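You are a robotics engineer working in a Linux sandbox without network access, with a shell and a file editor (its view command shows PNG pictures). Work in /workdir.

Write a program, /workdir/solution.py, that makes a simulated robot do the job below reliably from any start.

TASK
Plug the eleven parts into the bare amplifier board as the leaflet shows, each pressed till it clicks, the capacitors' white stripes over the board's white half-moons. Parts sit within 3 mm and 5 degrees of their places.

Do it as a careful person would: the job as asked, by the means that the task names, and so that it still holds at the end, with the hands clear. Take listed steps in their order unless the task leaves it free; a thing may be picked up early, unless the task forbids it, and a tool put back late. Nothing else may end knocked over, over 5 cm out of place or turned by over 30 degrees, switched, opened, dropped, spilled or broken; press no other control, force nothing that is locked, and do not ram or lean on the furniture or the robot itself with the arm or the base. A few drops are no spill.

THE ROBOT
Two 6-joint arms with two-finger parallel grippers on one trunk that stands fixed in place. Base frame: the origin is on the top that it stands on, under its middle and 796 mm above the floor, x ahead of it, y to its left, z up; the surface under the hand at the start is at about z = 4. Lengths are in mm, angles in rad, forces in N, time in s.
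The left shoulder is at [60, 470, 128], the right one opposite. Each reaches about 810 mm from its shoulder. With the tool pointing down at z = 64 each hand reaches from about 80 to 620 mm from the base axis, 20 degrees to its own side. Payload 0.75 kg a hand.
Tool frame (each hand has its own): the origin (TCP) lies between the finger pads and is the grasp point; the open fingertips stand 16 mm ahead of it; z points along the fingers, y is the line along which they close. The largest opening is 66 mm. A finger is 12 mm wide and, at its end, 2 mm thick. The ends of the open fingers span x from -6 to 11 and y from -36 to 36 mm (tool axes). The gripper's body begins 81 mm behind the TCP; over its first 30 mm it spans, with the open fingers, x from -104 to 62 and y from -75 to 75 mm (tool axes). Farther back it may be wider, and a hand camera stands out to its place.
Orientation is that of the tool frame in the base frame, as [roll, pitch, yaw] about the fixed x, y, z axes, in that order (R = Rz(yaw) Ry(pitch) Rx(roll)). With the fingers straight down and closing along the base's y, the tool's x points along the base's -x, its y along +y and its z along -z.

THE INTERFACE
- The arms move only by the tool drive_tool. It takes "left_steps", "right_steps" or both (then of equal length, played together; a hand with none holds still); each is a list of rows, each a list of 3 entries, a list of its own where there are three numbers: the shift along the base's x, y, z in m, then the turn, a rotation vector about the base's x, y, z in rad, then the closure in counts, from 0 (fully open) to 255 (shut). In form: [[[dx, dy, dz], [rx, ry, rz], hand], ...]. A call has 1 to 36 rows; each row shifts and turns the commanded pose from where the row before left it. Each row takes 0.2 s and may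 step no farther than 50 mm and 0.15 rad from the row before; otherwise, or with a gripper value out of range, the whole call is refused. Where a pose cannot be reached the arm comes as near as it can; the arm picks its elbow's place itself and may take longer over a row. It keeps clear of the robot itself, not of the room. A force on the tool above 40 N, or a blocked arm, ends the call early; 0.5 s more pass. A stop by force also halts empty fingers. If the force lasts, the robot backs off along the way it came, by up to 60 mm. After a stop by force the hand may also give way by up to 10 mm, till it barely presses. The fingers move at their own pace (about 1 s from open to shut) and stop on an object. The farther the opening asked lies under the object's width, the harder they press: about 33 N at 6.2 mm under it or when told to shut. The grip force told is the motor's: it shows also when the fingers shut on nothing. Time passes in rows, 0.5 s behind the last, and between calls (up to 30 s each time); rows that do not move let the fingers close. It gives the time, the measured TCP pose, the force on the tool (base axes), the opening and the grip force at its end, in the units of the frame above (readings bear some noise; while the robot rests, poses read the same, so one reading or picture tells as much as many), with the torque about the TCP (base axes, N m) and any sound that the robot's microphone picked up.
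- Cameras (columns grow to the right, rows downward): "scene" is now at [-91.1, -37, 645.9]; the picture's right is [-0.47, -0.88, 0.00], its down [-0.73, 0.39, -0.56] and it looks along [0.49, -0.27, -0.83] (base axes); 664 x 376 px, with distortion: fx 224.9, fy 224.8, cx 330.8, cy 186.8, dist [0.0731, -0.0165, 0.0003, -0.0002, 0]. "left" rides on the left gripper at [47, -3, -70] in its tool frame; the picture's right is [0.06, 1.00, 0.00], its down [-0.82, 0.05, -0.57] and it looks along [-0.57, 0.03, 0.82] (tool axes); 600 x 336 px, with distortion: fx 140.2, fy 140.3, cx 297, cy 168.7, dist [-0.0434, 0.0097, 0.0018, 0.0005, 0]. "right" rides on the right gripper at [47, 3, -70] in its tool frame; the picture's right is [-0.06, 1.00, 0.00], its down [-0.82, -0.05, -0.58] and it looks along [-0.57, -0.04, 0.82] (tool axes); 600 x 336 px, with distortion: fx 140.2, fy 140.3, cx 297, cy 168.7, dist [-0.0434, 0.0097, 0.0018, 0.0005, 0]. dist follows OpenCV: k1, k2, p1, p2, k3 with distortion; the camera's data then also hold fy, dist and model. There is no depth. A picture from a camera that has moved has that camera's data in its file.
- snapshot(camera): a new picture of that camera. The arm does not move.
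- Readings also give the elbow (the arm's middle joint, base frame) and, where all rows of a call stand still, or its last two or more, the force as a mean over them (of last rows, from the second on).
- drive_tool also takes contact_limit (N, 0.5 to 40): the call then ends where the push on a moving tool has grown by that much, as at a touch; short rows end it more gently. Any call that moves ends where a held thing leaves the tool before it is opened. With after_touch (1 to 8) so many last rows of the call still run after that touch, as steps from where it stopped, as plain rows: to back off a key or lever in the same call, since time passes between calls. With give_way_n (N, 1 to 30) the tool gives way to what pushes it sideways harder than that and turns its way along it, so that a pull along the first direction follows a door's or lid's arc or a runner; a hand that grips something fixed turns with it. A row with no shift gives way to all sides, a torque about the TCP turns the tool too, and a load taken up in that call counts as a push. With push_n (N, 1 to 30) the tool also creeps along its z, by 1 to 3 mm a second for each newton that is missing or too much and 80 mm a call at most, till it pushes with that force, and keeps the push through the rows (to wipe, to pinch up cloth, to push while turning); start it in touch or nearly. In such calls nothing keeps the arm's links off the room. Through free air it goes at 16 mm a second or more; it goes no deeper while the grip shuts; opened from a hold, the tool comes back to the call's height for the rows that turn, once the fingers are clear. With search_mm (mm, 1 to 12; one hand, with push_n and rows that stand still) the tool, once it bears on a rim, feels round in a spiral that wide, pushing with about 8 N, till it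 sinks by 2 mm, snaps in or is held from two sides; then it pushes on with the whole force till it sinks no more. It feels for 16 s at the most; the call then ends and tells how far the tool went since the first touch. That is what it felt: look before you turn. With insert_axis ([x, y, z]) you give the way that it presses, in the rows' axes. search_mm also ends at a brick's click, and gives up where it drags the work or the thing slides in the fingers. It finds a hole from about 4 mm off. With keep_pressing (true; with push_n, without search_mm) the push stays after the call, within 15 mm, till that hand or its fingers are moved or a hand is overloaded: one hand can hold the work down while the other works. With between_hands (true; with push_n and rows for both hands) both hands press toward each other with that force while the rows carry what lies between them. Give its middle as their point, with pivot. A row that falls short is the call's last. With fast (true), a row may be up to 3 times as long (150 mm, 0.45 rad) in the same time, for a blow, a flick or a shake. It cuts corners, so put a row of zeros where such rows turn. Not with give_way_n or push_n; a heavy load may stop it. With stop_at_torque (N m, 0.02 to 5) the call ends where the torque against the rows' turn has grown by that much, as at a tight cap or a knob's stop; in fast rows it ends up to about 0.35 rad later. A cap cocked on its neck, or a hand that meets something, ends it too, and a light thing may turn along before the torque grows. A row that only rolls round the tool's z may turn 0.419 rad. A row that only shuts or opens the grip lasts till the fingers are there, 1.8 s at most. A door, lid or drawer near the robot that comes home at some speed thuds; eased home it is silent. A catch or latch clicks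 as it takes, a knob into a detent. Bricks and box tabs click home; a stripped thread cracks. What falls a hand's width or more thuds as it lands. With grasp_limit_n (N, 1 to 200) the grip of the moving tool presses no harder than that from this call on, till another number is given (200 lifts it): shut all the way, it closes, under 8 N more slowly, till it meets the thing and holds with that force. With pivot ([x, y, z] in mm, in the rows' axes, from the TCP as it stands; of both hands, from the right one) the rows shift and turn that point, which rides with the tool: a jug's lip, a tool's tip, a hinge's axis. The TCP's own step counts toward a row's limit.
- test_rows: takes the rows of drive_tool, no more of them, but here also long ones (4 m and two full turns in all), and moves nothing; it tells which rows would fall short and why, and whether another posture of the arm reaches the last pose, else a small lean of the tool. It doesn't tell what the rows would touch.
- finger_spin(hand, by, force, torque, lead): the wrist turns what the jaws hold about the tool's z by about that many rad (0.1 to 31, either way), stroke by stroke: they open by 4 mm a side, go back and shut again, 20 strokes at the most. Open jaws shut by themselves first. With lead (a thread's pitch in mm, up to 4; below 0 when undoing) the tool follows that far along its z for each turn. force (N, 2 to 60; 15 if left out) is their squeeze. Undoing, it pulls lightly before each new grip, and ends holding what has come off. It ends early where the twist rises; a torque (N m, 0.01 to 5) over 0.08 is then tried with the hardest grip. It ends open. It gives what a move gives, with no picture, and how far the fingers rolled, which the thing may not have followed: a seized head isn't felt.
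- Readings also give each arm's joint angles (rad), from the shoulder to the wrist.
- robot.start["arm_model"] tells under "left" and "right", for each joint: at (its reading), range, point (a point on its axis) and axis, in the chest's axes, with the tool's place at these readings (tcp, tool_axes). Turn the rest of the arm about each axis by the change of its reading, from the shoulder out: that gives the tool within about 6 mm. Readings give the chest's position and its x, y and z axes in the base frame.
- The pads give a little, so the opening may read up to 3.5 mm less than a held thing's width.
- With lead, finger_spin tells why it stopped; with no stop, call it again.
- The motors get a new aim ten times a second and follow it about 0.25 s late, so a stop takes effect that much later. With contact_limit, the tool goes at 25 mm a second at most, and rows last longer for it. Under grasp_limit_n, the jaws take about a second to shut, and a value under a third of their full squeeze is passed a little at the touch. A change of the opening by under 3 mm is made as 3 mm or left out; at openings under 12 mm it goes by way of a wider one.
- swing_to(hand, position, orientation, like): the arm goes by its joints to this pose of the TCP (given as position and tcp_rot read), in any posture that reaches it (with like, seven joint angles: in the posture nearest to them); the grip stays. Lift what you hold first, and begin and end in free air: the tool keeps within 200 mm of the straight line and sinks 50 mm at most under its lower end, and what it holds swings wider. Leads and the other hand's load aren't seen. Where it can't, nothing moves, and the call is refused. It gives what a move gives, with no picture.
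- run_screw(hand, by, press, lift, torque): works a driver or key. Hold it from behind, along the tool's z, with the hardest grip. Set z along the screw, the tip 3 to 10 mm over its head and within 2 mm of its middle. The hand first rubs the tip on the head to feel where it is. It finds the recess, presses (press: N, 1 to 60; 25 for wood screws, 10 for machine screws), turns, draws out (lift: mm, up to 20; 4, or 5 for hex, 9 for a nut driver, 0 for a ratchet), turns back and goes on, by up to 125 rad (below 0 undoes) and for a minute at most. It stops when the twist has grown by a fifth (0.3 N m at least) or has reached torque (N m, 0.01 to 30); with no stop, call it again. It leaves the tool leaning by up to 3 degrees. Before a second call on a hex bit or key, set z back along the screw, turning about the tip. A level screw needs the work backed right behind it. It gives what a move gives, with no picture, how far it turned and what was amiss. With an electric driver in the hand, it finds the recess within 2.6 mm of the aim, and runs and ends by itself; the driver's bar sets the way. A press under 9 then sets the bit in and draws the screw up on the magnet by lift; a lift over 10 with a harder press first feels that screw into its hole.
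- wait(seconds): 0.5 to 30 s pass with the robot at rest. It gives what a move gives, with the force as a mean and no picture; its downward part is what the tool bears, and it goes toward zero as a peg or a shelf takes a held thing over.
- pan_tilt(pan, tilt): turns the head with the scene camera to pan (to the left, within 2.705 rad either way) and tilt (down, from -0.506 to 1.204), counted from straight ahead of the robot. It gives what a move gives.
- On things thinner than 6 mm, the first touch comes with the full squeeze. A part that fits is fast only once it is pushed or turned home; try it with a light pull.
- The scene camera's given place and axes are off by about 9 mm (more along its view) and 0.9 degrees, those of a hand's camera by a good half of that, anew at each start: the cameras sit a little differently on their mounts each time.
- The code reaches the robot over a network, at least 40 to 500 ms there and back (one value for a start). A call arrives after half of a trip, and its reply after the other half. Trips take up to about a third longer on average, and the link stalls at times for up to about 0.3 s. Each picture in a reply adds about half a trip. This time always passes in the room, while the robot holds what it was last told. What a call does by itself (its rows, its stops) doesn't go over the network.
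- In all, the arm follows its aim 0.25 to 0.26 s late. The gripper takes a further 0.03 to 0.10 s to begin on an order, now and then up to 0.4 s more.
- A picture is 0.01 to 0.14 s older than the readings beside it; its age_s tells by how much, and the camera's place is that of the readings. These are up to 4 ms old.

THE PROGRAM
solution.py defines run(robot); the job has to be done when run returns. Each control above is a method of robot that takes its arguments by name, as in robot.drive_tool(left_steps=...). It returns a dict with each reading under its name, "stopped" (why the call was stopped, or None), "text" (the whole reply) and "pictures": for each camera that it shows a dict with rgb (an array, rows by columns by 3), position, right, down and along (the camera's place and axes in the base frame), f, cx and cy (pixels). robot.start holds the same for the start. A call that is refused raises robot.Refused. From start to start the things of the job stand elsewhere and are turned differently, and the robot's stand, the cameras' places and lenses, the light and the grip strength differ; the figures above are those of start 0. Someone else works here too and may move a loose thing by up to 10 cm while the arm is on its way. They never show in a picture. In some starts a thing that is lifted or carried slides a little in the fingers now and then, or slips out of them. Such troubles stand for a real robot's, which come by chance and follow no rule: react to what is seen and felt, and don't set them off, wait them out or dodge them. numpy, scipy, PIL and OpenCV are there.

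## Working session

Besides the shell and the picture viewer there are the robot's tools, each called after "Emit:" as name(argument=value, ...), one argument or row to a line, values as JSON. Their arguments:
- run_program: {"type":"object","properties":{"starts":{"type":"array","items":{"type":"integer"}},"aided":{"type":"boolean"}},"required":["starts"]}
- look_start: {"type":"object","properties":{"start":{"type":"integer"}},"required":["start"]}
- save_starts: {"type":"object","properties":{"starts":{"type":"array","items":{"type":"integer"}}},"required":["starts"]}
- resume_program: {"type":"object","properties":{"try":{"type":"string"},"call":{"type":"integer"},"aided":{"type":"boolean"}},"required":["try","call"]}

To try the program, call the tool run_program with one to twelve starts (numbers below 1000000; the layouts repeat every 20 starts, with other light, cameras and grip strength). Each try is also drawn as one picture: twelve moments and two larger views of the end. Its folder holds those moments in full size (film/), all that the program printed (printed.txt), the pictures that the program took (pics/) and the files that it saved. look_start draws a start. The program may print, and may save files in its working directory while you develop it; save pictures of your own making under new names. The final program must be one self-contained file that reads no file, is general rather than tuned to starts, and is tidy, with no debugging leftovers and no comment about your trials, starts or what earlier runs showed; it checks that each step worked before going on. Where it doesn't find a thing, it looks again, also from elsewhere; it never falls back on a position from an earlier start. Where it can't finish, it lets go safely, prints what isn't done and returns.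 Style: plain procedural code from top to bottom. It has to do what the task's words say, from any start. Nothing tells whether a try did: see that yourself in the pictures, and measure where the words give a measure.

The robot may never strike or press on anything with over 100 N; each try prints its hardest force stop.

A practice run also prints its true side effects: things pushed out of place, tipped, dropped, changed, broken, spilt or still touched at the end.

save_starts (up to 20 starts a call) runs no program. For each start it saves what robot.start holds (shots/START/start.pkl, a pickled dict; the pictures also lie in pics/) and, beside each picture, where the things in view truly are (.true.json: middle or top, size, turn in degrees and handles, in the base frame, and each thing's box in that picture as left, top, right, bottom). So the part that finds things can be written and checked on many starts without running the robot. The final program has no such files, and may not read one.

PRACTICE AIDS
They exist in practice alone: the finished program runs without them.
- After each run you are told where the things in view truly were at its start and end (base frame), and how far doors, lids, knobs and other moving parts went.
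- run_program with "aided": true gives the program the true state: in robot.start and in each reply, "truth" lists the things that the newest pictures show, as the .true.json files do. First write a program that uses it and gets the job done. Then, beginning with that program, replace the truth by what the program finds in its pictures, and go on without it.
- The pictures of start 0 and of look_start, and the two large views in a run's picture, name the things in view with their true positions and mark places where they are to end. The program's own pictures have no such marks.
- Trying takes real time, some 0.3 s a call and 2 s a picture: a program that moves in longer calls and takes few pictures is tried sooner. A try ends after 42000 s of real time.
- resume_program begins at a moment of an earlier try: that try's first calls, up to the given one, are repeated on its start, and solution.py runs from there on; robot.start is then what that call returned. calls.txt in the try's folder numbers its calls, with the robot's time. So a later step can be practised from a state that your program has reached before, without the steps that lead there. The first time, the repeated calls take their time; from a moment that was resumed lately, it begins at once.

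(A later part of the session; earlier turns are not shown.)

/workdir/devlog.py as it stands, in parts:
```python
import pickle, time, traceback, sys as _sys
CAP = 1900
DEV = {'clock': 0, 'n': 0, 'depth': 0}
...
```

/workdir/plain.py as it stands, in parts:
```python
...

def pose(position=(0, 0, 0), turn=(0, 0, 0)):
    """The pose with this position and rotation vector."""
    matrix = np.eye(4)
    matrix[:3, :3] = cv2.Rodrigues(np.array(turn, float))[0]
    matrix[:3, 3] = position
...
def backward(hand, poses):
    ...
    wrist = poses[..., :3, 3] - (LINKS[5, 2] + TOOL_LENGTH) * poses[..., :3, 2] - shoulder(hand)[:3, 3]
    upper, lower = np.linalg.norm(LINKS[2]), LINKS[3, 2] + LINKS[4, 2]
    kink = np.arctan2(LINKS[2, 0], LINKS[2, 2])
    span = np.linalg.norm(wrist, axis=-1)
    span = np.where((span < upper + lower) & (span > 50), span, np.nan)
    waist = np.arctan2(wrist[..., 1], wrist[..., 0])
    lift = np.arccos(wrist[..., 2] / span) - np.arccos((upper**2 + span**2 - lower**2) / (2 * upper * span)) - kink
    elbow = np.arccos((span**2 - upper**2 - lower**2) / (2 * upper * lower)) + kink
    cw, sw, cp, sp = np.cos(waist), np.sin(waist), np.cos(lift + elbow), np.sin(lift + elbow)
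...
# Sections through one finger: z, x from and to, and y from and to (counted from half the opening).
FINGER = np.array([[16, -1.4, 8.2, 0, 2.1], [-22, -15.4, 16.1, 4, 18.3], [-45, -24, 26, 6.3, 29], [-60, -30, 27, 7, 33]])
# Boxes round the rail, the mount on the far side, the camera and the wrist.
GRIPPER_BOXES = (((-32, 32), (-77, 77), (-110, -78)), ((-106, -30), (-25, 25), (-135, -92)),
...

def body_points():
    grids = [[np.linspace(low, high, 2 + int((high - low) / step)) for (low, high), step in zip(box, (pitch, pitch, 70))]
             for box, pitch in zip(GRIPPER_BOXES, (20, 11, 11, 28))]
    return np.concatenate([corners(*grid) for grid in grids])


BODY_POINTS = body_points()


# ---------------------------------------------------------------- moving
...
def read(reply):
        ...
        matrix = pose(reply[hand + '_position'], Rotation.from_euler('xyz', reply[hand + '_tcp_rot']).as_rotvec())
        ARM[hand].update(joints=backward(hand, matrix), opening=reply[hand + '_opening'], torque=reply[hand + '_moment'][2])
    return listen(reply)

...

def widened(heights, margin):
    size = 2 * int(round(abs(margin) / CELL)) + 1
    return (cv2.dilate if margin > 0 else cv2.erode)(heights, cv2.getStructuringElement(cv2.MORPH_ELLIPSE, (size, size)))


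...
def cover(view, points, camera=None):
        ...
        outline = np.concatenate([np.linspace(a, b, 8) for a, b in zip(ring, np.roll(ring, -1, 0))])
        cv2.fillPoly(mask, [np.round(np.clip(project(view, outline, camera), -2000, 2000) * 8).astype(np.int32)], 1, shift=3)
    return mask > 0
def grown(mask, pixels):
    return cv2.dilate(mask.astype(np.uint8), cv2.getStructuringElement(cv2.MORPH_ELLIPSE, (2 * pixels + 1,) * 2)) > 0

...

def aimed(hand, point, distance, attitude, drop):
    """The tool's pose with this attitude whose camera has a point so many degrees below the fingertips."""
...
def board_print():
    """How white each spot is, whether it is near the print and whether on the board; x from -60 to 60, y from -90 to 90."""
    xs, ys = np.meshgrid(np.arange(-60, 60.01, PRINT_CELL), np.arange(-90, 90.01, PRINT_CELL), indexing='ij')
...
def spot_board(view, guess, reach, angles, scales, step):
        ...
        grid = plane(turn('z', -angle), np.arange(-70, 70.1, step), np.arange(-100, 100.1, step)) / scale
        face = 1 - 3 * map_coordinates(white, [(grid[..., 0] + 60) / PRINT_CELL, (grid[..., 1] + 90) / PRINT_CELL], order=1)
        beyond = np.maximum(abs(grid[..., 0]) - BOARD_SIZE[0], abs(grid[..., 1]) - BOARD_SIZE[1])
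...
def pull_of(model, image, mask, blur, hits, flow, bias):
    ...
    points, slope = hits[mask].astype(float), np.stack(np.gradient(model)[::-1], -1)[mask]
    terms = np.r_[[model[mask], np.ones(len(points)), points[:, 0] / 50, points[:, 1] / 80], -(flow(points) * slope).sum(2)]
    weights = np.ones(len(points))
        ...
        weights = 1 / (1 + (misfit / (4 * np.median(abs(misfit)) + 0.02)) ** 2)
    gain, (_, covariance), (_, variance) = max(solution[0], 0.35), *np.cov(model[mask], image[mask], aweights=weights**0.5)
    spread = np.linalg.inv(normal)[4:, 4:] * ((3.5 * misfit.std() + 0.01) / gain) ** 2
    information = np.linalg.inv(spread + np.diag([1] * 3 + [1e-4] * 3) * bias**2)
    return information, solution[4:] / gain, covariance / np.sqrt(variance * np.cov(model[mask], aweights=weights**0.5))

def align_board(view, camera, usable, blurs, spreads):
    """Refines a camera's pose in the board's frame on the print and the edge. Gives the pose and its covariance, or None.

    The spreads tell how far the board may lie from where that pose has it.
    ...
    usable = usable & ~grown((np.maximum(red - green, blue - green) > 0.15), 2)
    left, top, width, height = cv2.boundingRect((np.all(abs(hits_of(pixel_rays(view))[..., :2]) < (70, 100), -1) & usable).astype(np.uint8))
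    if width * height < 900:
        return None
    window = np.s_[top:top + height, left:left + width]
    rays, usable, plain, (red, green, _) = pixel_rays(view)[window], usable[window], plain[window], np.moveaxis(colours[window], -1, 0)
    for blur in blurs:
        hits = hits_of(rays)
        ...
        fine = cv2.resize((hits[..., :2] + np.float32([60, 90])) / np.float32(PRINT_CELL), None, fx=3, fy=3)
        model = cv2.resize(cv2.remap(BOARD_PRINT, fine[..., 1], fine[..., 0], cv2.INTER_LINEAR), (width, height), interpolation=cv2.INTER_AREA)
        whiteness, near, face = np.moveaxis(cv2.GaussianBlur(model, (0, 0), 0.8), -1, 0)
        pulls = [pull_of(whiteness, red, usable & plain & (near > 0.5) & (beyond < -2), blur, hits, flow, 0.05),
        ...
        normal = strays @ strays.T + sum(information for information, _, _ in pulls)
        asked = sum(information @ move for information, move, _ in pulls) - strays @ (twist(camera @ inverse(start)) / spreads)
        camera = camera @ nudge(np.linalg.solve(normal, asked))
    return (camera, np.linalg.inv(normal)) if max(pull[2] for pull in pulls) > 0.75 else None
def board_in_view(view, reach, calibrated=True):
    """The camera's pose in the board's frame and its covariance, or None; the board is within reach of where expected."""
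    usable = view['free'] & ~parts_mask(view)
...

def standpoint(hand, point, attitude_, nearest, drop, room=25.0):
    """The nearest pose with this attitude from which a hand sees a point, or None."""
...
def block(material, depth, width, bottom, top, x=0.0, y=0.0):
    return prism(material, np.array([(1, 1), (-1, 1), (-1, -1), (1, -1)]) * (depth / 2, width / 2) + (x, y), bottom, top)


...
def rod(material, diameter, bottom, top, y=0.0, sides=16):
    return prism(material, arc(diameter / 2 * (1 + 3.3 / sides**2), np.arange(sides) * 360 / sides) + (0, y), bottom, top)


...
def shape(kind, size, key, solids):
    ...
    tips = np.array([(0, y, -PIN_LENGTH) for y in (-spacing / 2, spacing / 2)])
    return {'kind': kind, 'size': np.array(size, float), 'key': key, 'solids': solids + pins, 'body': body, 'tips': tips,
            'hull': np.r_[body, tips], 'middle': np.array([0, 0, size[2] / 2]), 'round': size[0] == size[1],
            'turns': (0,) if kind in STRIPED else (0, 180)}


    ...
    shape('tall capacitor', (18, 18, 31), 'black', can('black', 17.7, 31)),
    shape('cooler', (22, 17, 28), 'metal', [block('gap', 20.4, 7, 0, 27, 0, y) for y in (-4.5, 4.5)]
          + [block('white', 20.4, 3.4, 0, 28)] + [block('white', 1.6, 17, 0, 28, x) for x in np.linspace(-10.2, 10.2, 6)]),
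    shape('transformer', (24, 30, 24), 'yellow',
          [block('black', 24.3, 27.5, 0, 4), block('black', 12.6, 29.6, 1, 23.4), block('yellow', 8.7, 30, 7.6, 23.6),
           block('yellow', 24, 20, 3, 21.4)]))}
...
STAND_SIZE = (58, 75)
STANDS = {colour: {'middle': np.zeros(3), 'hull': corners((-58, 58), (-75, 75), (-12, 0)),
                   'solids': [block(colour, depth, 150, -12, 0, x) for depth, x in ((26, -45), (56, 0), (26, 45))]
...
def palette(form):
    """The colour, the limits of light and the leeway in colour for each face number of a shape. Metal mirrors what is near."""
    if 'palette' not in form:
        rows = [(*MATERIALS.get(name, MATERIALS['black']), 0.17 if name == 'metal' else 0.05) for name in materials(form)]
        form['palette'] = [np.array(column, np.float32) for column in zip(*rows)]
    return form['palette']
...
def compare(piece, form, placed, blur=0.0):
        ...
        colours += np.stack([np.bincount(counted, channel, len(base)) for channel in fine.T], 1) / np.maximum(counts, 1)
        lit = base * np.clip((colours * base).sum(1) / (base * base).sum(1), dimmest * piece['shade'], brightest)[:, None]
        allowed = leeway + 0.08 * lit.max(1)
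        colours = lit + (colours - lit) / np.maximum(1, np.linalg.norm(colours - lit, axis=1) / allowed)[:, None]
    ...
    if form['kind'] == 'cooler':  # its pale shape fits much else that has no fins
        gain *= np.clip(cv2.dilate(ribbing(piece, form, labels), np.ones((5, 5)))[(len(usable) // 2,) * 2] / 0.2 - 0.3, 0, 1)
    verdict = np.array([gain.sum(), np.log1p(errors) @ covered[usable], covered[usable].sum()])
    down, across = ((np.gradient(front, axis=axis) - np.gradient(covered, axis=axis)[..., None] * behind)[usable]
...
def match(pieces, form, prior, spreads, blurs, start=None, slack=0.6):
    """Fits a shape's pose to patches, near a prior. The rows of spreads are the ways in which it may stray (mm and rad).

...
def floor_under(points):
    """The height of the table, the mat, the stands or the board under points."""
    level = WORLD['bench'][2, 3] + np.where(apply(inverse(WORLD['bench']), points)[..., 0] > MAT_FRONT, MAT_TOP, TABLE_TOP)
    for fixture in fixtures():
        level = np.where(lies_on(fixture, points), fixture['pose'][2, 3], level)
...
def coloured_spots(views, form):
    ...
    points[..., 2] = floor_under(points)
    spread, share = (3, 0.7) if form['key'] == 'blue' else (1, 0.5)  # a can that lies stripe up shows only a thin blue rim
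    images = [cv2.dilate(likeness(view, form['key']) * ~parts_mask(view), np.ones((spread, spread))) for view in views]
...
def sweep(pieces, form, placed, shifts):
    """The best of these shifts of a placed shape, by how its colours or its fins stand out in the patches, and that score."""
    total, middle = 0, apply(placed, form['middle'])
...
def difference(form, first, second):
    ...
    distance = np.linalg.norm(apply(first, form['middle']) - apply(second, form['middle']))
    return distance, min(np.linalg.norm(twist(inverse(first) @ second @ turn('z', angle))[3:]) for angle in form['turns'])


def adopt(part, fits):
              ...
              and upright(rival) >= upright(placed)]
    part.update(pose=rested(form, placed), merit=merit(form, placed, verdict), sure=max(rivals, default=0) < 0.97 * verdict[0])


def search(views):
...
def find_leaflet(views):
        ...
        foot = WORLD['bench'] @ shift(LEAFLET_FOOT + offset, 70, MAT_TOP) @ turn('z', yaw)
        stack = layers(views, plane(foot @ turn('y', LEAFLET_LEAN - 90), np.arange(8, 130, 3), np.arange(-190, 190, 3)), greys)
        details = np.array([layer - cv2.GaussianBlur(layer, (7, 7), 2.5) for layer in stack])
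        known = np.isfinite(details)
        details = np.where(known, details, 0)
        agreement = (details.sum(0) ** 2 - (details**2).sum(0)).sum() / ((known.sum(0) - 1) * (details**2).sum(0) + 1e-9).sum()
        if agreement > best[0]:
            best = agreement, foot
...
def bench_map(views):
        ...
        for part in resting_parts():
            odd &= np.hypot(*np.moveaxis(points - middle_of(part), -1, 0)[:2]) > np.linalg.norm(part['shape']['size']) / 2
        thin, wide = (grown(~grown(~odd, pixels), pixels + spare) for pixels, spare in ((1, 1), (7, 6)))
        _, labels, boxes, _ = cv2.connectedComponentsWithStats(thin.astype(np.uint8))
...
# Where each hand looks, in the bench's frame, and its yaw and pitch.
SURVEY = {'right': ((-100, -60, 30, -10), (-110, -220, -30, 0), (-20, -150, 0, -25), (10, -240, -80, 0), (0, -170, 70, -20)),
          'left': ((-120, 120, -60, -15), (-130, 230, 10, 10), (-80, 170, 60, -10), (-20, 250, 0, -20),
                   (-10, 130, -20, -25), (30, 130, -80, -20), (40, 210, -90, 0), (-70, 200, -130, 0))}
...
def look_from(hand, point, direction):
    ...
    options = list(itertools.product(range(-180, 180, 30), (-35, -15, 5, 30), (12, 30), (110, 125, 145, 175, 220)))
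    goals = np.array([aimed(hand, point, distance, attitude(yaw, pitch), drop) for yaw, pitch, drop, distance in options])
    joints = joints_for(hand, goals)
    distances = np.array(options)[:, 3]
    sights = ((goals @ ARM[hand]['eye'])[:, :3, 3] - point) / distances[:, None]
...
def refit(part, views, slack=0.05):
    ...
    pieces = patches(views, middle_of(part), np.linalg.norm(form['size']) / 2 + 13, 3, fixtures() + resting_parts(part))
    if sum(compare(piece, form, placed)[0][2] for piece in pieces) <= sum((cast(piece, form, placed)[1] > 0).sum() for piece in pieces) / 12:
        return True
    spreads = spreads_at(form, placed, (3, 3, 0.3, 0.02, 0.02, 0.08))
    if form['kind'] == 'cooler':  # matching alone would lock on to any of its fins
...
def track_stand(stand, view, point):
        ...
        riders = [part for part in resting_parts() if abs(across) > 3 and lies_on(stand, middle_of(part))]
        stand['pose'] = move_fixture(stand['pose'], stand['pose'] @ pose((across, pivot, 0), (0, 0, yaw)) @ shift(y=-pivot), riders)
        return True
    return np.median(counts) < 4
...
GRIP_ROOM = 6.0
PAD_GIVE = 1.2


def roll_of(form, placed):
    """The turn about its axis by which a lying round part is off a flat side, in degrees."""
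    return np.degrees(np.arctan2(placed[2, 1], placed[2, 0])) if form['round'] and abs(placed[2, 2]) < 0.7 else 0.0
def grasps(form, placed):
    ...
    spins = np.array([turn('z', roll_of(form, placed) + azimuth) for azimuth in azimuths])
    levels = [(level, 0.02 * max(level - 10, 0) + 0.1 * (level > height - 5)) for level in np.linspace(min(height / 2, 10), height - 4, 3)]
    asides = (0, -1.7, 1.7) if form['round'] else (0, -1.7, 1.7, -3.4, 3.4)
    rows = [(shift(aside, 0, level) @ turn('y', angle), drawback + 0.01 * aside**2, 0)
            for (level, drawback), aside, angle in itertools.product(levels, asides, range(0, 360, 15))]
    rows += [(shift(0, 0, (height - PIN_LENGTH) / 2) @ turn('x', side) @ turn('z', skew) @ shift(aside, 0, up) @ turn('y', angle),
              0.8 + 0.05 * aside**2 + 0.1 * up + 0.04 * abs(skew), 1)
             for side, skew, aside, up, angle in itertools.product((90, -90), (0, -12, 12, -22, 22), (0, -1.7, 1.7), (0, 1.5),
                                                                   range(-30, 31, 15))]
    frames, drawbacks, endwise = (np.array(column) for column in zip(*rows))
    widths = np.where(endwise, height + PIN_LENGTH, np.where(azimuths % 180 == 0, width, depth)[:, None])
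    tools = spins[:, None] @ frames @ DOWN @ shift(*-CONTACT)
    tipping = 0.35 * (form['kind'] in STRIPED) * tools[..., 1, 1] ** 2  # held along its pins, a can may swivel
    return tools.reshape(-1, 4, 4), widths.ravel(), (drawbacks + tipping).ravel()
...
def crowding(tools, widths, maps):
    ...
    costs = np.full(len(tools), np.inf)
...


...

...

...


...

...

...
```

```bash
cd /workdir && cp -r src src_016pre && cat > p14.py <<'EOF'
from ed import *
sub(B,"FINGER = np.array([[16, -1.4, 8.2, 0, 2.1], [-22, -15.4, 16.1, 4, 18.3], [-45, -24, 26, 6.3, 29], [-60, -30, 27, 7, 33]])",
"FINGER = np.array([[16, -1.4, 8.2, 0, 2.1], [-22, -15.4, 16.1, 4, 18.3],\n                   [-45, -24, 26, 6.3, 29], [-60, -30, 27, 7, 33]])")
cut(B,"def body_points","BODY_POINTS",'''def body_points():
    points = []
    for box, pitch in zip(GRIPPER_BOXES, (20, 11, 11, 28)):
        counts = 2 + (np.ptp(box, axis=1) / (pitch, pitch, 70)).astype(int)
        points.append(corners(*(np.linspace(low, high, count) for (low, high), count in zip(box, counts))))
    return np.concatenate(points)


''')
sub(M,"        ARM[hand].update(joints=backward(hand, matrix), opening=reply[hand + '_opening'], torque=reply[hand + '_moment'][2])",
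"        ARM[hand].update(joints=backward(hand, matrix), opening=reply[hand + '_opening'],\n                         torque=reply[hand + '_moment'][2])")
sub(M,'''    size = 2 * int(round(abs(margin) / CELL)) + 1
    return (cv2.dilate if margin > 0 else cv2.erode)(heights, cv2.getStructuringElement(cv2.MORPH_ELLIPSE, (size, size)))
''','''    return (cv2.dilate if margin > 0 else cv2.erode)(heights, disc(int(round(abs(margin) / CELL))))
''')
sub(M,'def widened(','''def disc(radius):
    return cv2.getStructuringElement(cv2.MORPH_ELLIPSE, (2 * radius + 1,) * 2)


def widened(''')
sub(E,"cv2.getStructuringElement(cv2.MORPH_ELLIPSE, (2 * pixels + 1,) * 2)) > 0","disc(pixels)) > 0")
sub(E,"        cv2.fillPoly(mask, [np.round(np.clip(project(view, outline, camera), -2000, 2000) * 8).astype(np.int32)], 1, shift=3)",
"        pixels = np.clip(project(view, outline, camera), -2000, 2000)\n        cv2.fillPoly(mask, [np.round(pixels * 8).astype(np.int32)], 1, shift=3)")
sub(E,'"""How white each spot is, whether it is near the print and whether on the board; x from -60 to 60, y from -90 to 90."""',
'"""Maps of the board\'s whiteness, of what is near its print, and of its face; x within 60 and y within 90 mm."""')
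sub(E,"        face = 1 - 3 * map_coordinates(white, [(grid[..., 0] + 60) / PRINT_CELL, (grid[..., 1] + 90) / PRINT_CELL], order=1)",
"        face = 1 - 3 * map_coordinates(white, np.moveaxis(grid[..., :2] + (60, 90), -1, 0) / PRINT_CELL, order=1)")
sub(E,"    terms = np.r_[[model[mask], np.ones(len(points)), points[:, 0] / 50, points[:, 1] / 80], -(flow(points) * slope).sum(2)]",
"    lighting = [model[mask], np.ones(len(points)), points[:, 0] / 50, points[:, 1] / 80]\n    terms = np.r_[lighting, -(flow(points) * slope).sum(2)]")
sub(E,'''    gain, (_, covariance), (_, variance) = max(solution[0], 0.35), *np.cov(model[mask], image[mask], aweights=weights**0.5)
''','''    gain, moments = max(solution[0], 0.35), np.cov(model[mask], image[mask], aweights=weights**0.5)
''')
sub(E,"covariance / np.sqrt(variance * np.cov(model[mask], aweights=weights**0.5))","moments[0, 1] / np.sqrt(moments[0, 0] * moments[1, 1])")
sub(E,'''    """Refines a camera's pose in the board's frame on the print and the edge. Gives the pose and its covariance, or None.
''','''    """Refines a camera's pose in the board's frame on the print and the edge. Gives it with its covariance, or None.
''')
sub(E,'''    left, top, width, height = cv2.boundingRect((np.all(abs(hits_of(pixel_rays(view))[..., :2]) < (70, 100), -1) & usable).astype(np.uint8))
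''','''    on_holder = np.all(abs(hits_of(pixel_rays(view))[..., :2]) < (70, 100), -1)
    left, top, width, height = cv2.boundingRect((on_holder & usable).astype(np.uint8))
''')
sub(E,'''    rays, usable, plain, (red, green, _) = pixel_rays(view)[window], usable[window], plain[window], np.moveaxis(colours[window], -1, 0)
''','''    rays, usable, plain = pixel_rays(view)[window], usable[window], plain[window]
    red, green, _ = np.moveaxis(colours[window], -1, 0)
''')
sub(E,'''        model = cv2.resize(cv2.remap(BOARD_PRINT, fine[..., 1], fine[..., 0], cv2.INTER_LINEAR), (width, height), interpolation=cv2.INTER_AREA)
''','''        model = cv2.remap(BOARD_PRINT, fine[..., 1], fine[..., 0], cv2.INTER_LINEAR)
        model = cv2.resize(model, (width, height), interpolation=cv2.INTER_AREA)
''')
sub(E,'''        asked = sum(information @ move for information, move, _ in pulls) - strays @ (twist(camera @ inverse(start)) / spreads)
''','''        strayed = twist(camera @ inverse(start)) / spreads
        asked = sum(information @ move for information, move, _ in pulls) - strays @ strayed
''')
sub(E,'''"""The camera's pose in the board's frame and its covariance, or None; the board is within reach of where expected."""''',
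'''"""The camera's pose in the board's frame and its covariance, or None. The board may be off by so much reach."""''')
sub(H,'''    return prism(material, np.array([(1, 1), (-1, 1), (-1, -1), (1, -1)]) * (depth / 2, width / 2) + (x, y), bottom, top)
''','''    outline = np.array([(1, 1), (-1, 1), (-1, -1), (1, -1)]) * (depth / 2, width / 2)
    return prism(material, outline + (x, y), bottom, top)
''')
sub(H,'''    return prism(material, arc(diameter / 2 * (1 + 3.3 / sides**2), np.arange(sides) * 360 / sides) + (0, y), bottom, top)
''','''    outline = arc(diameter / 2 * (1 + 3.3 / sides**2), np.arange(sides) * 360 / sides)
    return prism(material, outline + (0, y), bottom, top)
''')
sub(H,'''    return {'kind': kind, 'size': np.array(size, float), 'key': key, 'solids': solids + pins, 'body': body, 'tips': tips,
            'hull': np.r_[body, tips], 'middle': np.array([0, 0, size[2] / 2]), 'round': size[0] == size[1],
            'turns': (0,) if kind in STRIPED else (0, 180)}
''','''    return {'kind': kind, 'size': np.array(size, float), 'key': key, 'solids': solids + pins, 'body': body,
            'tips': tips, 'hull': np.r_[body, tips], 'middle': np.array([0, 0, size[2] / 2]),
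            'round': size[0] == size[1], 'turns': (0,) if kind in STRIPED else (0, 180)}
''')
sub(H,'''    shape('cooler', (22, 17, 28), 'metal', [block('gap', 20.4, 7, 0, 27, 0, y) for y in (-4.5, 4.5)]
          + [block('white', 20.4, 3.4, 0, 28)] + [block('white', 1.6, 17, 0, 28, x) for x in np.linspace(-10.2, 10.2, 6)]),
''','''    shape('cooler', (22, 17, 28), 'metal',
          [block('gap', 20.4, 7, 0, 27, 0, y) for y in (-4.5, 4.5)] + [block('white', 20.4, 3.4, 0, 28)]
          + [block('white', 1.6, 17, 0, 28, x) for x in np.linspace(-10.2, 10.2, 6)]),
''')
sub(H,'''    """The colour, the limits of light and the leeway in colour for each face number of a shape. Metal mirrors what is near."""
''','''    """The colour, the limits of light and the leeway in colour for each face number of a shape."""
''')
sub(H,'''        rows = [(*MATERIALS.get(name, MATERIALS['black']), 0.17 if name == 'metal' else 0.05) for name in materials(form)]
''','''        rows = [(*MATERIALS.get(name, MATERIALS['black']), 0.17 if name == 'metal' else 0.05)  # metal mirrors things
                for name in materials(form)]
''')
sub(H,'''        lit = base * np.clip((colours * base).sum(1) / (base * base).sum(1), dimmest * piece['shade'], brightest)[:, None]
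''','''        light = (colours * base).sum(1) / (base * base).sum(1)
        lit = base * np.clip(light, dimmest * piece['shade'], brightest)[:, None]
''')
sub(H,'''        gain *= np.clip(cv2.dilate(ribbing(piece, form, labels), np.ones((5, 5)))[(len(usable) // 2,) * 2] / 0.2 - 0.3, 0, 1)
''','''        fins = cv2.dilate(ribbing(piece, form, labels), np.ones((5, 5)))[(len(usable) // 2,) * 2]
        gain *= np.clip(fins / 0.2 - 0.3, 0, 1)
''')
sub(H,"The rows of spreads are the ways in which it may stray (mm and rad).","The rows of spreads are the ways it may stray (mm and rad).")
sub(F,'''    level = WORLD['bench'][2, 3] + np.where(apply(inverse(WORLD['bench']), points)[..., 0] > MAT_FRONT, MAT_TOP, TABLE_TOP)
''','''    on_mat = apply(inverse(WORLD['bench']), points)[..., 0] > MAT_FRONT
    level = WORLD['bench'][2, 3] + np.where(on_mat, MAT_TOP, TABLE_TOP)
''')
sub(F,"  # a can that lies stripe up shows only a thin blue rim","  # lying stripe up, it shows only a thin blue rim")
sub(F,'"""The best of these shifts of a placed shape, by how its colours or its fins stand out in the patches, and that score."""','"""The best of these shifts of a placed shape and its score, by how its colours or fins stand out in patches."""')
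sub(F,'''    return distance, min(np.linalg.norm(twist(inverse(first) @ second @ turn('z', angle))[3:]) for angle in form['turns'])
''','''    turns = [twist(inverse(first) @ second @ turn('z', angle))[3:] for angle in form['turns']]
    return distance, np.linalg.norm(turns, axis=1).min()
''')
sub(F,'''    part.update(pose=rested(form, placed), merit=merit(form, placed, verdict), sure=max(rivals, default=0) < 0.97 * verdict[0])
''','''    part.update(pose=rested(form, placed), merit=merit(form, placed, verdict),
                sure=max(rivals, default=0) < 0.97 * verdict[0])
''')
sub(F,'''        stack = layers(views, plane(foot @ turn('y', LEAFLET_LEAN - 90), np.arange(8, 130, 3), np.arange(-190, 190, 3)), greys)
        details = np.array([layer - cv2.GaussianBlur(layer, (7, 7), 2.5) for layer in stack])
''','''        sheet = plane(foot @ turn('y', LEAFLET_LEAN - 90), np.arange(8, 130, 3), np.arange(-190, 190, 3))
        details = np.array([layer - cv2.GaussianBlur(layer, (7, 7), 2.5) for layer in layers(views, sheet, greys)])
''')
sub(F,'''        agreement = (details.sum(0) ** 2 - (details**2).sum(0)).sum() / ((known.sum(0) - 1) * (details**2).sum(0) + 1e-9).sum()
''','''        power = (details**2).sum(0)
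        agreement = (details.sum(0) ** 2 - power).sum() / ((known.sum(0) - 1) * power + 1e-9).sum()
''')
sub(F,'''            odd &= np.hypot(*np.moveaxis(points - middle_of(part), -1, 0)[:2]) > np.linalg.norm(part['shape']['size']) / 2
''','''            distances = np.linalg.norm((points - middle_of(part))[..., :2], axis=-1)
            odd &= distances > np.linalg.norm(part['shape']['size']) / 2
''')
sub(F,"(10, -240, -80, 0), (0, -170, 70, -20)),","(10, -240, -80, 0),\n                    (0, -170, 70, -20)),")
sub(F,'''    goals = np.array([aimed(hand, point, distance, attitude(yaw, pitch), drop) for yaw, pitch, drop, distance in options])
''','''    goals = np.array([aimed(hand, point, distance, attitude(yaw, pitch), drop)
                      for yaw, pitch, drop, distance in options])
''')
sub(F,'''    if sum(compare(piece, form, placed)[0][2] for piece in pieces) <= sum((cast(piece, form, placed)[1] > 0).sum() for piece in pieces) / 12:
        return True
''','''    outline = sum((cast(piece, form, placed)[1] > 0).sum() / 4 for piece in pieces)
    if sum(compare(piece, form, placed)[0][2] for piece in pieces) <= outline / 3:  # too much of it is hidden to tell
        return True
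''')
sub(F,'''        stand['pose'] = move_fixture(stand['pose'], stand['pose'] @ pose((across, pivot, 0), (0, 0, yaw)) @ shift(y=-pivot), riders)
''','''        moved = stand['pose'] @ pose((across, pivot, 0), (0, 0, yaw)) @ shift(y=-pivot)
        stand['pose'] = move_fixture(stand['pose'], moved, riders)
''')
cut(P,"    levels = [(level","    frames, drawbacks, endwise",'''    asides = (0, -1.7, 1.7) if form['round'] else (0, -1.7, 1.7, -3.4, 3.4)
    rows = []
    for level, aside, angle in itertools.product(np.linspace(min(height / 2, 10), height - 4, 3), asides,
                                                 range(0, 360, 15)):
        drawback = 0.02 * max(level - 10, 0) + 0.1 * (level > height - 5) + 0.01 * aside**2
        rows.append((shift(aside, 0, level) @ turn('y', angle), drawback, False))
    for side, skew, aside, up, angle in itertools.product((90, -90), (0, -12, 12, -22, 22), (0, -1.7, 1.7), (0, 1.5),
                                                          range(-30, 31, 15)):
        frame = shift(z=(height - PIN_LENGTH) / 2) @ turn('x', side) @ turn('z', skew) @ shift(aside, 0, up)
        rows.append((frame @ turn('y', angle), 0.8 + 0.05 * aside**2 + 0.1 * up + 0.04 * abs(skew), True))
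''')
sub(P,'''        for margin, room, cost in ((-3, -1, 5.0), (-1.5, 0, 2.5), (0, 0.5, 1.0), (1.5, 1, 0.35), (3, 1.5, 0.1), (6, 3, 0.0)):
''','''        for margin, room, cost in FINGER_CROWDING:
''')
sub(P,"    for margin, room, cost in ((3, 3, 1.0), (6, 6, 0.25), (12, 11, 0.0)):","    for margin, room, cost in BODY_CROWDING:")
sub(P,"PAD_GIVE = 1.2\n",'''PAD_GIVE = 1.2
# Room to the sides, room underneath, and the drawback of having no more than that.
BODY_CROWDING = ((3, 3, 1.0), (6, 6, 0.25), (12, 11, 0.0))
FINGER_CROWDING = ((-3, -1, 5.0), (-1.5, 0, 2.5), (0, 0.5, 1.0), (1.5, 1, 0.35), (3, 1.5, 0.1), (6, 3, 0.0))
''')
sub(P,'''    return (place['stand']['pose'] if 'stand' in place else WORLD['board' if place['kind'] == 'board' else 'bench']) @ place['local']
''','''    if 'stand' in place:
        return place['stand']['pose'] @ place['local']
    return WORLD['board' if place['kind'] == 'board' else 'bench'] @ place['local']
''')
sub(P,'''    limit = STAND_SIZE[1] - part['shape']['size'][1] / 2 - 5
''','''    ys = np.linspace(-1, 1, 6) * (STAND_SIZE[1] - part['shape']['size'][1] / 2 - 5)
''')
sub(P,"np.linspace(-limit, limit, 6), (0, 180))]","ys, (0, 180))]")
sub(P,'''    form = part['shape']
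    places = [{'kind': 'groove\'''','''    form, attitudes = part['shape'], side_attitudes(part, (90, -90))
    places = [{'kind': 'groove\'''')
sub(P,"(-45, 0, 45), side_attitudes(part, (90, -90)))]","(-45, 0, 45), attitudes)]")
sub(P,'''    Gives the hand and the grasp to begin with, the places to choose from, each with the cost that remains from there, and
    whether the part is hard to get at.''','''    Gives the hand and the grasp to begin with, the places to choose from, each with the cost that remains from there,
    and whether the part is hard to get at.''')
sub(P,'''    for more, enough in ((board_places(part, site), 2.3), (slot_places(part, maps), 3.3), (groove_places(part, maps), 6.0 * part['shape']['round']),
                         (table_places(part, maps), np.inf)):
''','''    for more, enough in ((board_places(part, site), 2.3), (slot_places(part, maps), 3.3),
                         (groove_places(part, maps), 6.0 * part['shape']['round']), (table_places(part, maps), np.inf)):
''')
sub(P,'''        remaining = np.where(final, 0, np.inf)
''','''        remaining, stays = np.where(final, 0, np.inf), [place['cost'] for place in places]
''')
sub(P,"min((1, 2)) + [place['cost'] for place in places])","min((1, 2)) + stays)")
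sub(P,'''    maps, tools, widths = clearance_maps(part), inverse(part['in hand'])[None], np.array([ARM[hand]['opening'] + PAD_GIVE])
    costs = [place['remaining'] + ratings(place_pose(place), place['kind'] == 'board', tools, widths, maps)[HANDS.index(hand), 0]
             for place in places]
''','''    maps, side = clearance_maps(part), HANDS.index(hand)
    tools, widths = inverse(part['in hand'])[None], np.array([ARM[hand]['opening'] + PAD_GIVE])
    costs = [place['remaining'] + ratings(place_pose(place), place['kind'] == 'board', tools, widths, maps)[side, 0]
             for place in places]
''')
sub(G,'''    return width + next((room for room in (16, 11) if headroom(heights, tool, finger_points(width + room)) > 1), GRIP_ROOM)
''','''    rooms = [room for room in (16, 11) if headroom(heights, tool, finger_points(width + room)) > 1]
    return width + max(rooms, default=GRIP_ROOM)
''')
sub(G,'''    One picture tells its distance and lean poorly. So it keeps its place along the part's plumb, which is the line of sight
    till the part has borne on something, and its lean changes only where the grip is doubtful and that fits plainly better.
''','''    One picture tells its distance and lean poorly. So it keeps its place along the part's plumb, which is the line of
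    sight till the part has borne on something. Its lean changes only in a doubtful grip, where that fits much better.
''')
sub(G,'''        least, most = (-PIN_LENGTH - 1.7, 3.5) if abs(grasp[2, 1]) > 0.7 else (-1.7, 1.7)  # a finger may get between the pins
''','''        endwise = abs(grasp[2, 1]) > 0.7  # then a finger may get between the pins
        least, most = (-PIN_LENGTH - 1.7, 3.5) if endwise else (-1.7, 1.7)
''')
sub(G,'''            part.update(plumb=unit(CONTACT - ARM[hand]['eye'][:3, 3]), pose=None, site=None, failed=[], inspected=False, balked=False)
''','''            part['plumb'] = unit(CONTACT - ARM[hand]['eye'][:3, 3])
            part.update(pose=None, site=None, failed=[], inspected=False, balked=False)
''')
sub(G,'''    goals = np.array([frame @ shift(edge + 12, along, -6) @ attitude(yaw) @ turn('y', pitch) @ shift(*-TIP) for along, yaw, pitch in options])
    costs = np.array([awkwardness(hand, goals) for hand in HANDS]) + (options[:, 0] / 40) ** 2 + abs(options[:, 2]) / 100 \\
        + crowding(goals, np.full(len(goals), -GRIP_ROOM), clearance_maps(None))
''','''    goals = np.array([frame @ shift(edge + 12, along, -6) @ attitude(yaw) @ turn('y', pitch) @ shift(*-TIP)
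                      for along, yaw, pitch in options])
    costs = np.array([awkwardness(hand, goals) for hand in HANDS])
    costs += (options[:, 0] / 40) ** 2 + abs(options[:, 2]) / 100
    costs += crowding(goals, np.full(len(goals), -GRIP_ROOM), clearance_maps(None))
''')
sub(G,'"""Pushes off the holder and the stands where they hem a part in, twice each at most; tells whether there was any to push."""','"""Pushes off the holder and the stands where they hem a part in, twice each at most; tells whether it did."""')
sub(G,'''"""Sets the held part's pins down at an offset (x, y and yaw) from a place. Gives the offset at which they came down."""''','''"""Sets the held part's pins down at an offset (x, y and yaw) from a place. Gives the offset as it came out."""''')
sub(G,'"""Works pins that seem to have caught their holes further in, too gently to slide in the grip; tells whether they are in."""','"""Works pins that seem to have caught further in, too gently to slide in the grip; tells whether they are in."""')
sub(G,'''    tools = np.array([attitude(yaw, pitch) @ shift(*-TIP) for yaw, pitch in itertools.product(range(-180, 180, 30), (0, -12, 12))])
''','''    tools = np.array([attitude(yaw, pitch) @ shift(*-TIP) for yaw in range(-180, 180, 30) for pitch in (0, -12, 12)])
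''')
sub(J,'''    WORLD['parts'] = [{'shape': SHAPES[kind], 'pose': None, 'site': None, 'fast': False, 'straight': True, 'inspected': False,
                       'failed': [], 'visited': []} for kind in KINDS]
''','''    WORLD['parts'] = [{'shape': SHAPES[kind], 'pose': None, 'site': None, 'fast': False, 'straight': True,
                       'inspected': False, 'failed': [], 'visited': []} for kind in KINDS]
''')
sub(J,'"""Presses the plugged parts, the latest first, for as long as one that was heard to come out has not clicked again."""','"""Presses the plugged parts, the latest first, while one that was heard to come out has not clicked again."""')
sub(J,'''    return [site for site in range(len(SITES)) if not any(part['fast'] and part['site'] == site for part in WORLD['parts'])]
''','''    filled = [part['site'] for part in WORLD['parts'] if part['fast']]
    return [site for site in range(len(SITES)) if site not in filled]
''')
sub(J,"            except (robot.Refused, ValueError, cv2.error) as trouble:","            except (robot.Refused, ArithmeticError, LookupError, TypeError, ValueError, cv2.error) as trouble:")
EOF
python p14.py && ./build.sh && awk 'length>120{print FILENAME":"FNR":"$0}' src/*.py | cut -c1-170
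cat src_016pre/[0-8]*.py > plain_pre.py
cat > chk.py <<'EOF'
import ast,builtins,collections,sys
t=ast.parse(open('plain.py').read())
top={}
for n in t.body:
    if isinstance(n,ast.FunctionDef): top[n.name]=n
    elif isinstance(n,ast.Assign):
        for x in n.targets: top[x.id]=n
    elif isinstance(n,(ast.Import,ast.ImportFrom)):
        for a in n.names: top[a.asname or a.name]=n
used=collections.Counter(n.id for n in ast.walk(t) if isinstance(n,ast.Name) and isinstance(n.ctx,ast.Load))
print('unused top',[k for k in top if not used[k]])
for f in t.body:
    if not isinstance(f,ast.FunctionDef): continue
    st={n.id for n in ast.walk(f) if isinstance(n,ast.Name) and isinstance(n.ctx,ast.Store)}|{a.arg for n in ast.walk(f) if isinstance(n,ast.arguments) for a in n.args}|{n.name for n in ast.walk(f) if isinstance(n,(ast.FunctionDef,ast.ExceptHandler)) and n is not f}
    ld={n.id for n in ast.walk(f) if isinstance(n,ast.Name) and isinstance(n.ctx,ast.Load)}
    if st-ld-{'_',None}: print(f.name,'unused',st-ld-{'_',None})
    if ld-st-set(top)-set(dir(builtins)): print(f.name,'UNDEFINED',ld-st-set(top)-set(dir(builtins)))
    if st&set(top): print(f.name,'shadows',st&set(top))
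EOF
python chk.py
```

```text
unused top ['run']
pose shadows {'turn'}
backward shadows {'lower'}
aimed shadows {'attitude', 'sight'}
patch shadows {'sight'}
layers shadows {'sight'}
patches shadows {'sight'}
```

```bash
cd /workdir && cat > p15.py <<'EOF'
from ed import *
import re,glob
for f in glob.glob('src/*.py'):
    s=open(f).read()
    s=s.replace('pose(turn=','pose(rotation=').replace('attitude_','bearing')
    s=re.sub(r'(?<![\w])sight\(hand, place','check_aim(hand, place',s)
    open(f,'w').write(s)
sub(B,"def pose(position=(0, 0, 0), turn=(0, 0, 0)):","def pose(position=(0, 0, 0), rotation=(0, 0, 0)):")
sub(B,"np.array(turn, float)","np.array(rotation, float)")
sub(B,"upper, lower = np","upper, fore = np"); sub(B,"(span < upper + lower)","(span < upper + fore)")
sub(B,"span**2 - lower**2) / (2 * upper * span)","span**2 - fore**2) / (2 * upper * span)")
sub(B,"upper**2 - lower**2) / (2 * upper * lower)","upper**2 - fore**2) / (2 * upper * fore)")
cut(E,"def aimed(","# ------",'''def aimed(hand, point, distance, bearing, drop):
    """The tool's pose with this attitude whose camera has a point so many degrees below the fingertips."""
    sight = apply(bearing @ ARM[hand]['eye'] @ turn('x', drop), [0, 0, distance]) - bearing[:3, 3]
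    result = bearing.copy()
    result[:3, 3] = point - sight
    return result


''')
EOF
python p15.py && ./build.sh && python chk.py; awk 'length>120{print FILENAME":"FNR":"$0}' src/*.py | cut -c1-170; grep -n bearing src/*.py | cut -c1-150; cat st.py
```

```text
unused top ['run']
src/65_handle.py:364:    if not check_aim(hand, place, 12) and not (on_board and locate_board(hand) and holding(hand) and hover(hand, place)):
src/30_see.py:109:def aimed(hand, point, distance, bearing, drop):
src/30_see.py:111:    sight = apply(bearing @ ARM[hand]['eye'] @ turn('x', drop), [0, 0, distance]) - bearing[:3, 3]
src/30_see.py:112:    result = bearing.copy()
src/30_see.py:349:def standpoint(hand, point, bearing, nearest, drop, room=25.0):
src/30_see.py:353:        goal = aimed(hand, point, distance, bearing, drop)
src/50_find.py:166:def laid(form, bearing, point):
src/50_find.py:168:    placed = shift(*point) @ bearing @ shift(*-form['middle'])
src/50_find.py:221:    found = [sweep(pieces, form, laid(form, turn('z', yaw) @ bearing, point), spots - point)
src/50_find.py:222:             for bearing in lying_attitudes(form, point) for yaw in range(0, 360, 20)]
import pickle, numpy as np, cv2, plain as S
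from dv import save, sheet
np.set_printoptions(precision=2,suppress=True,linewidth=200)
def states(run):
    out=[]
    with open(f'runs/{run}/states.pkl','rb') as f:
        while True:
            try: out.append(pickle.load(f))
            except EOFError: return out
def pics(run):
    """call number -> (hand, picture, joints, opening)"""
    from dv import toolT
    out={}; i=0; last=None
    with open(f'runs/{run}/log.pkl','rb') as f:
        while True:
            try: n,k,o=pickle.load(f)
            except EOFError: return out
            i+=1
            if 'left_position' in o: last=o
            if n=='snapshot' and k['camera']!='scene':
                h=k['camera']; p=o['pictures'][h]; out[i]=dict({a:p[a] for a in ('rgb','f','fy','cx','cy','dist')},hand=h,joints=S.backward(h,toolT(last,h)),opening=last[h+'_opening'],n=i)
def enter(st,heights=None):
    tag,n,A,W,H=pickle.loads(pickle.dumps(st))
    for h in S.HANDS:
        rays=S.ARM[h].get('rays'); S.ARM[h]=A[h]
        if rays is not None: S.ARM[h]['rays']=rays
    S.WORLD.clear(); S.WORLD.update(W)
    for p in W['parts']: p['shape']=S.SHAPES[p['shape']['kind']]; p.setdefault('visited',[])
    if H is not None or heights is not None: S.WORLD['heights']=(H if H is not None else heights).astype(np.float32)
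def view(P,n): return S.place_view(dict(P[n]))
def newrun():
    for h in S.HANDS: S.ARM[h].pop('rays',None)
def model(piece,form,placed):
    near,lab=S.cast(piece,form,placed); im=cv2.resize(np.clip(piece['colours']*220,0,255).astype(np.uint8),None,fx=4,fy=4,interpolation=cv2.INTER_CUBIC)
    lab=cv2.resize(lab.astype(np.uint8),im.shape[:2],interpolation=cv2.INTER_NEAREST); names=np.array([0]+[k+1 for k,s in enumerate(form['solids']) for _ in s['faces']])
    g=lab if len(form['solids'][0]['faces'])<8 else names[lab]
    e=(g!=np.roll(g,1,0))|(g!=np.roll(g,1,1)); o=im.copy(); o[e]=(255,0,255); return im,o
```

```bash
cd /workdir && cat > p16.py <<'EOF'
from ed import *
sub(G,'''    if not check_aim(hand, place, 12) and not (on_board and locate_board(hand) and holding(hand) and hover(hand, place)):
        WORLD['stale'] = True
        return False
''','''    if not check_aim(hand, place, 12):
        if not (on_board and locate_board(hand) and holding(hand) and hover(hand, place)):
            WORLD['stale'] = True
            return False
''')
EOF
python p16.py && ./build.sh && python chk.py && cat > u22.py <<'EOF'
import st, plain, plain_pre, numpy as np, pickle, time
from st import states,pics
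run='015_start129'; SS=states(run); P=pics(run)
print('body',np.array_equal(plain.BODY_POINTS,plain_pre.BODY_POINTS), all(np.allclose(plain.SHAPES[k]['hull'],plain_pre.SHAPES[k]['hull']) for k in plain.SHAPES))
def both(state,f,H):
    out=[]
    for M in (plain,plain_pre):
        st.S=M; st.enter(state,H)
        for p in M.WORLD['parts']: p.setdefault('balked',False)
        out.append(f(M))
    return out
H=[s for s in SS if s[0]=='fill'][0][4]
done={}
for s in SS:
    tag,n=s[:2]
    if done.get(tag,0)>=3 and not (tag in('fill','measure_grip') and 330<n<420): continue
    if tag=='track_board' and n in P:
        a,b=both(s,lambda M:(M.track_board(M.place_view(dict(P[n])),12),M.WORLD['board'])[1],H)
    elif tag=='measure_grip' and n in P:
        h=P[n]['hand']
        a,b=both(s,lambda M:(M.measure_grip(h,M.place_view(dict(P[n]))),M.ARM[h]['held']['in hand'])[1],H)
    elif tag=='fill':
        def f(M):
            site=M.open_sites()[0]; part=[p for p in M.WORLD['parts'] if p['shape']['kind']==M.SITES[site][0] and not p['fast']][0]
            w=M.plan(part,site); return np.r_[w['cost'],w['grasp'].ravel(),len(w['places'])]
        a,b=both(s,f,H)
    elif tag=='take_stock':
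        def f(M):
            V=[M.place_view(dict(P[k])) for k in sorted(P) if k<=n]; M.take_stock(V)
            return np.r_[np.array([p['pose'] for p in M.WORLD['parts'] if p['pose'] is not None]).ravel(),M.WORLD['heights'].sum(),M.WORLD['leaflet'].ravel()]
        if done.get(tag): continue
        a,b=both(s,f,H)
    else: continue
    done[tag]=done.get(tag,0)+1; print(tag,n,abs(a-b).max())
EOF
python u22.py
```

```text
unused top ['run']
body True TrueTraceback (most recent call last):
  File "/workdir/u22.py", line 32, in <module>
    a,b=both(s,f,H)
        ~~~~^^^^^^^
  File "/workdir/u22.py", line 10, in both
    out.append(f(M))
               ~^^^
  File "/workdir/u22.py", line 29, in f
    V=[M.place_view(dict(P[k])) for k in sorted(P) if k<=n]; M.take_stock(V)
                                                             ~~~~~~~~~~~~^^^
  File "/workdir/plain.py", line 1614, in take_stock
    placed = find_stand(views, colour, WORLD['bench'] @ shift(0, y, STAND_TOP), 120)
  File "/workdir/plain.py", line 1186, in find_stand
    return match(pieces, STANDS[colour], best[1], np.diag((4, 4, 0.1, 1e-4, 1e-4, 0.05)), (2, 1, 0.5, 0, 0))[0]
           ~~~~~^^^^^^^^^^^^^^^^^^^^^^^^^^^^^^^^^^^^^^^^^^^^^^^^^^^^^^^^^^^^^^^^^^^^^^^^^^^^^^^^^^^^^^^^^^^^
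  File "/workdir/plain.py", line 1061, in match
    numbers, equations = compare(piece, form, placed, blur)
                         ~~~~~~~^^^^^^^^^^^^^^^^^^^^^^^^^^^
  File "/workdir/plain.py", line 1029, in compare
    if form['kind'] == 'cooler':  # its pale shape fits much else that has no fins
       ~~~~^^^^^^^^
KeyError: 'kind'
```

```bash
cd /workdir && cat > p17.py <<'EOF'
from ed import *
sub(H,"STANDS = {colour: {'middle': np.zeros(3),","STANDS = {colour: {'kind': 'stand', 'middle': np.zeros(3),")
EOF
python p17.py && ./build.sh && sed -i "s/STANDS = {colour: {'middle'/STANDS = {colour: {'kind': 'stand', 'middle'/" plain_pre.py && python u22.py
```

```text
body True True
take_stock 73 0.0
fill 73 0.0
measure_grip 89 0.0
measure_grip 92 0.0
track_board 92 0.0
measure_grip 96 0.0
track_board 96 0.0
fill 102 0.0
track_board 163 0.0
fill 174 0.0
measure_grip 331 0.0
measure_grip 334 0.0
measure_grip 338 0.0
fill 347 0.0
measure_grip 363 0.0
measure_grip 366 0.0
measure_grip 388 0.0
measure_grip 390 0.0
measure_grip 394 0.0
measure_grip 410 0.0
measure_grip 413 0.0
measure_grip 417 0.0
```

```bash
cd /workdir && sed -i 's/^CAP = 1900/CAP = 2300/' devlog.py && ./build.sh && rm -rf src_016pre && cp -r src src_016; df -h /workdir | tail -1; du -sh runs
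```

```text
/dev/vda        252G   12G   70G  15% /
8.3G	runs
```

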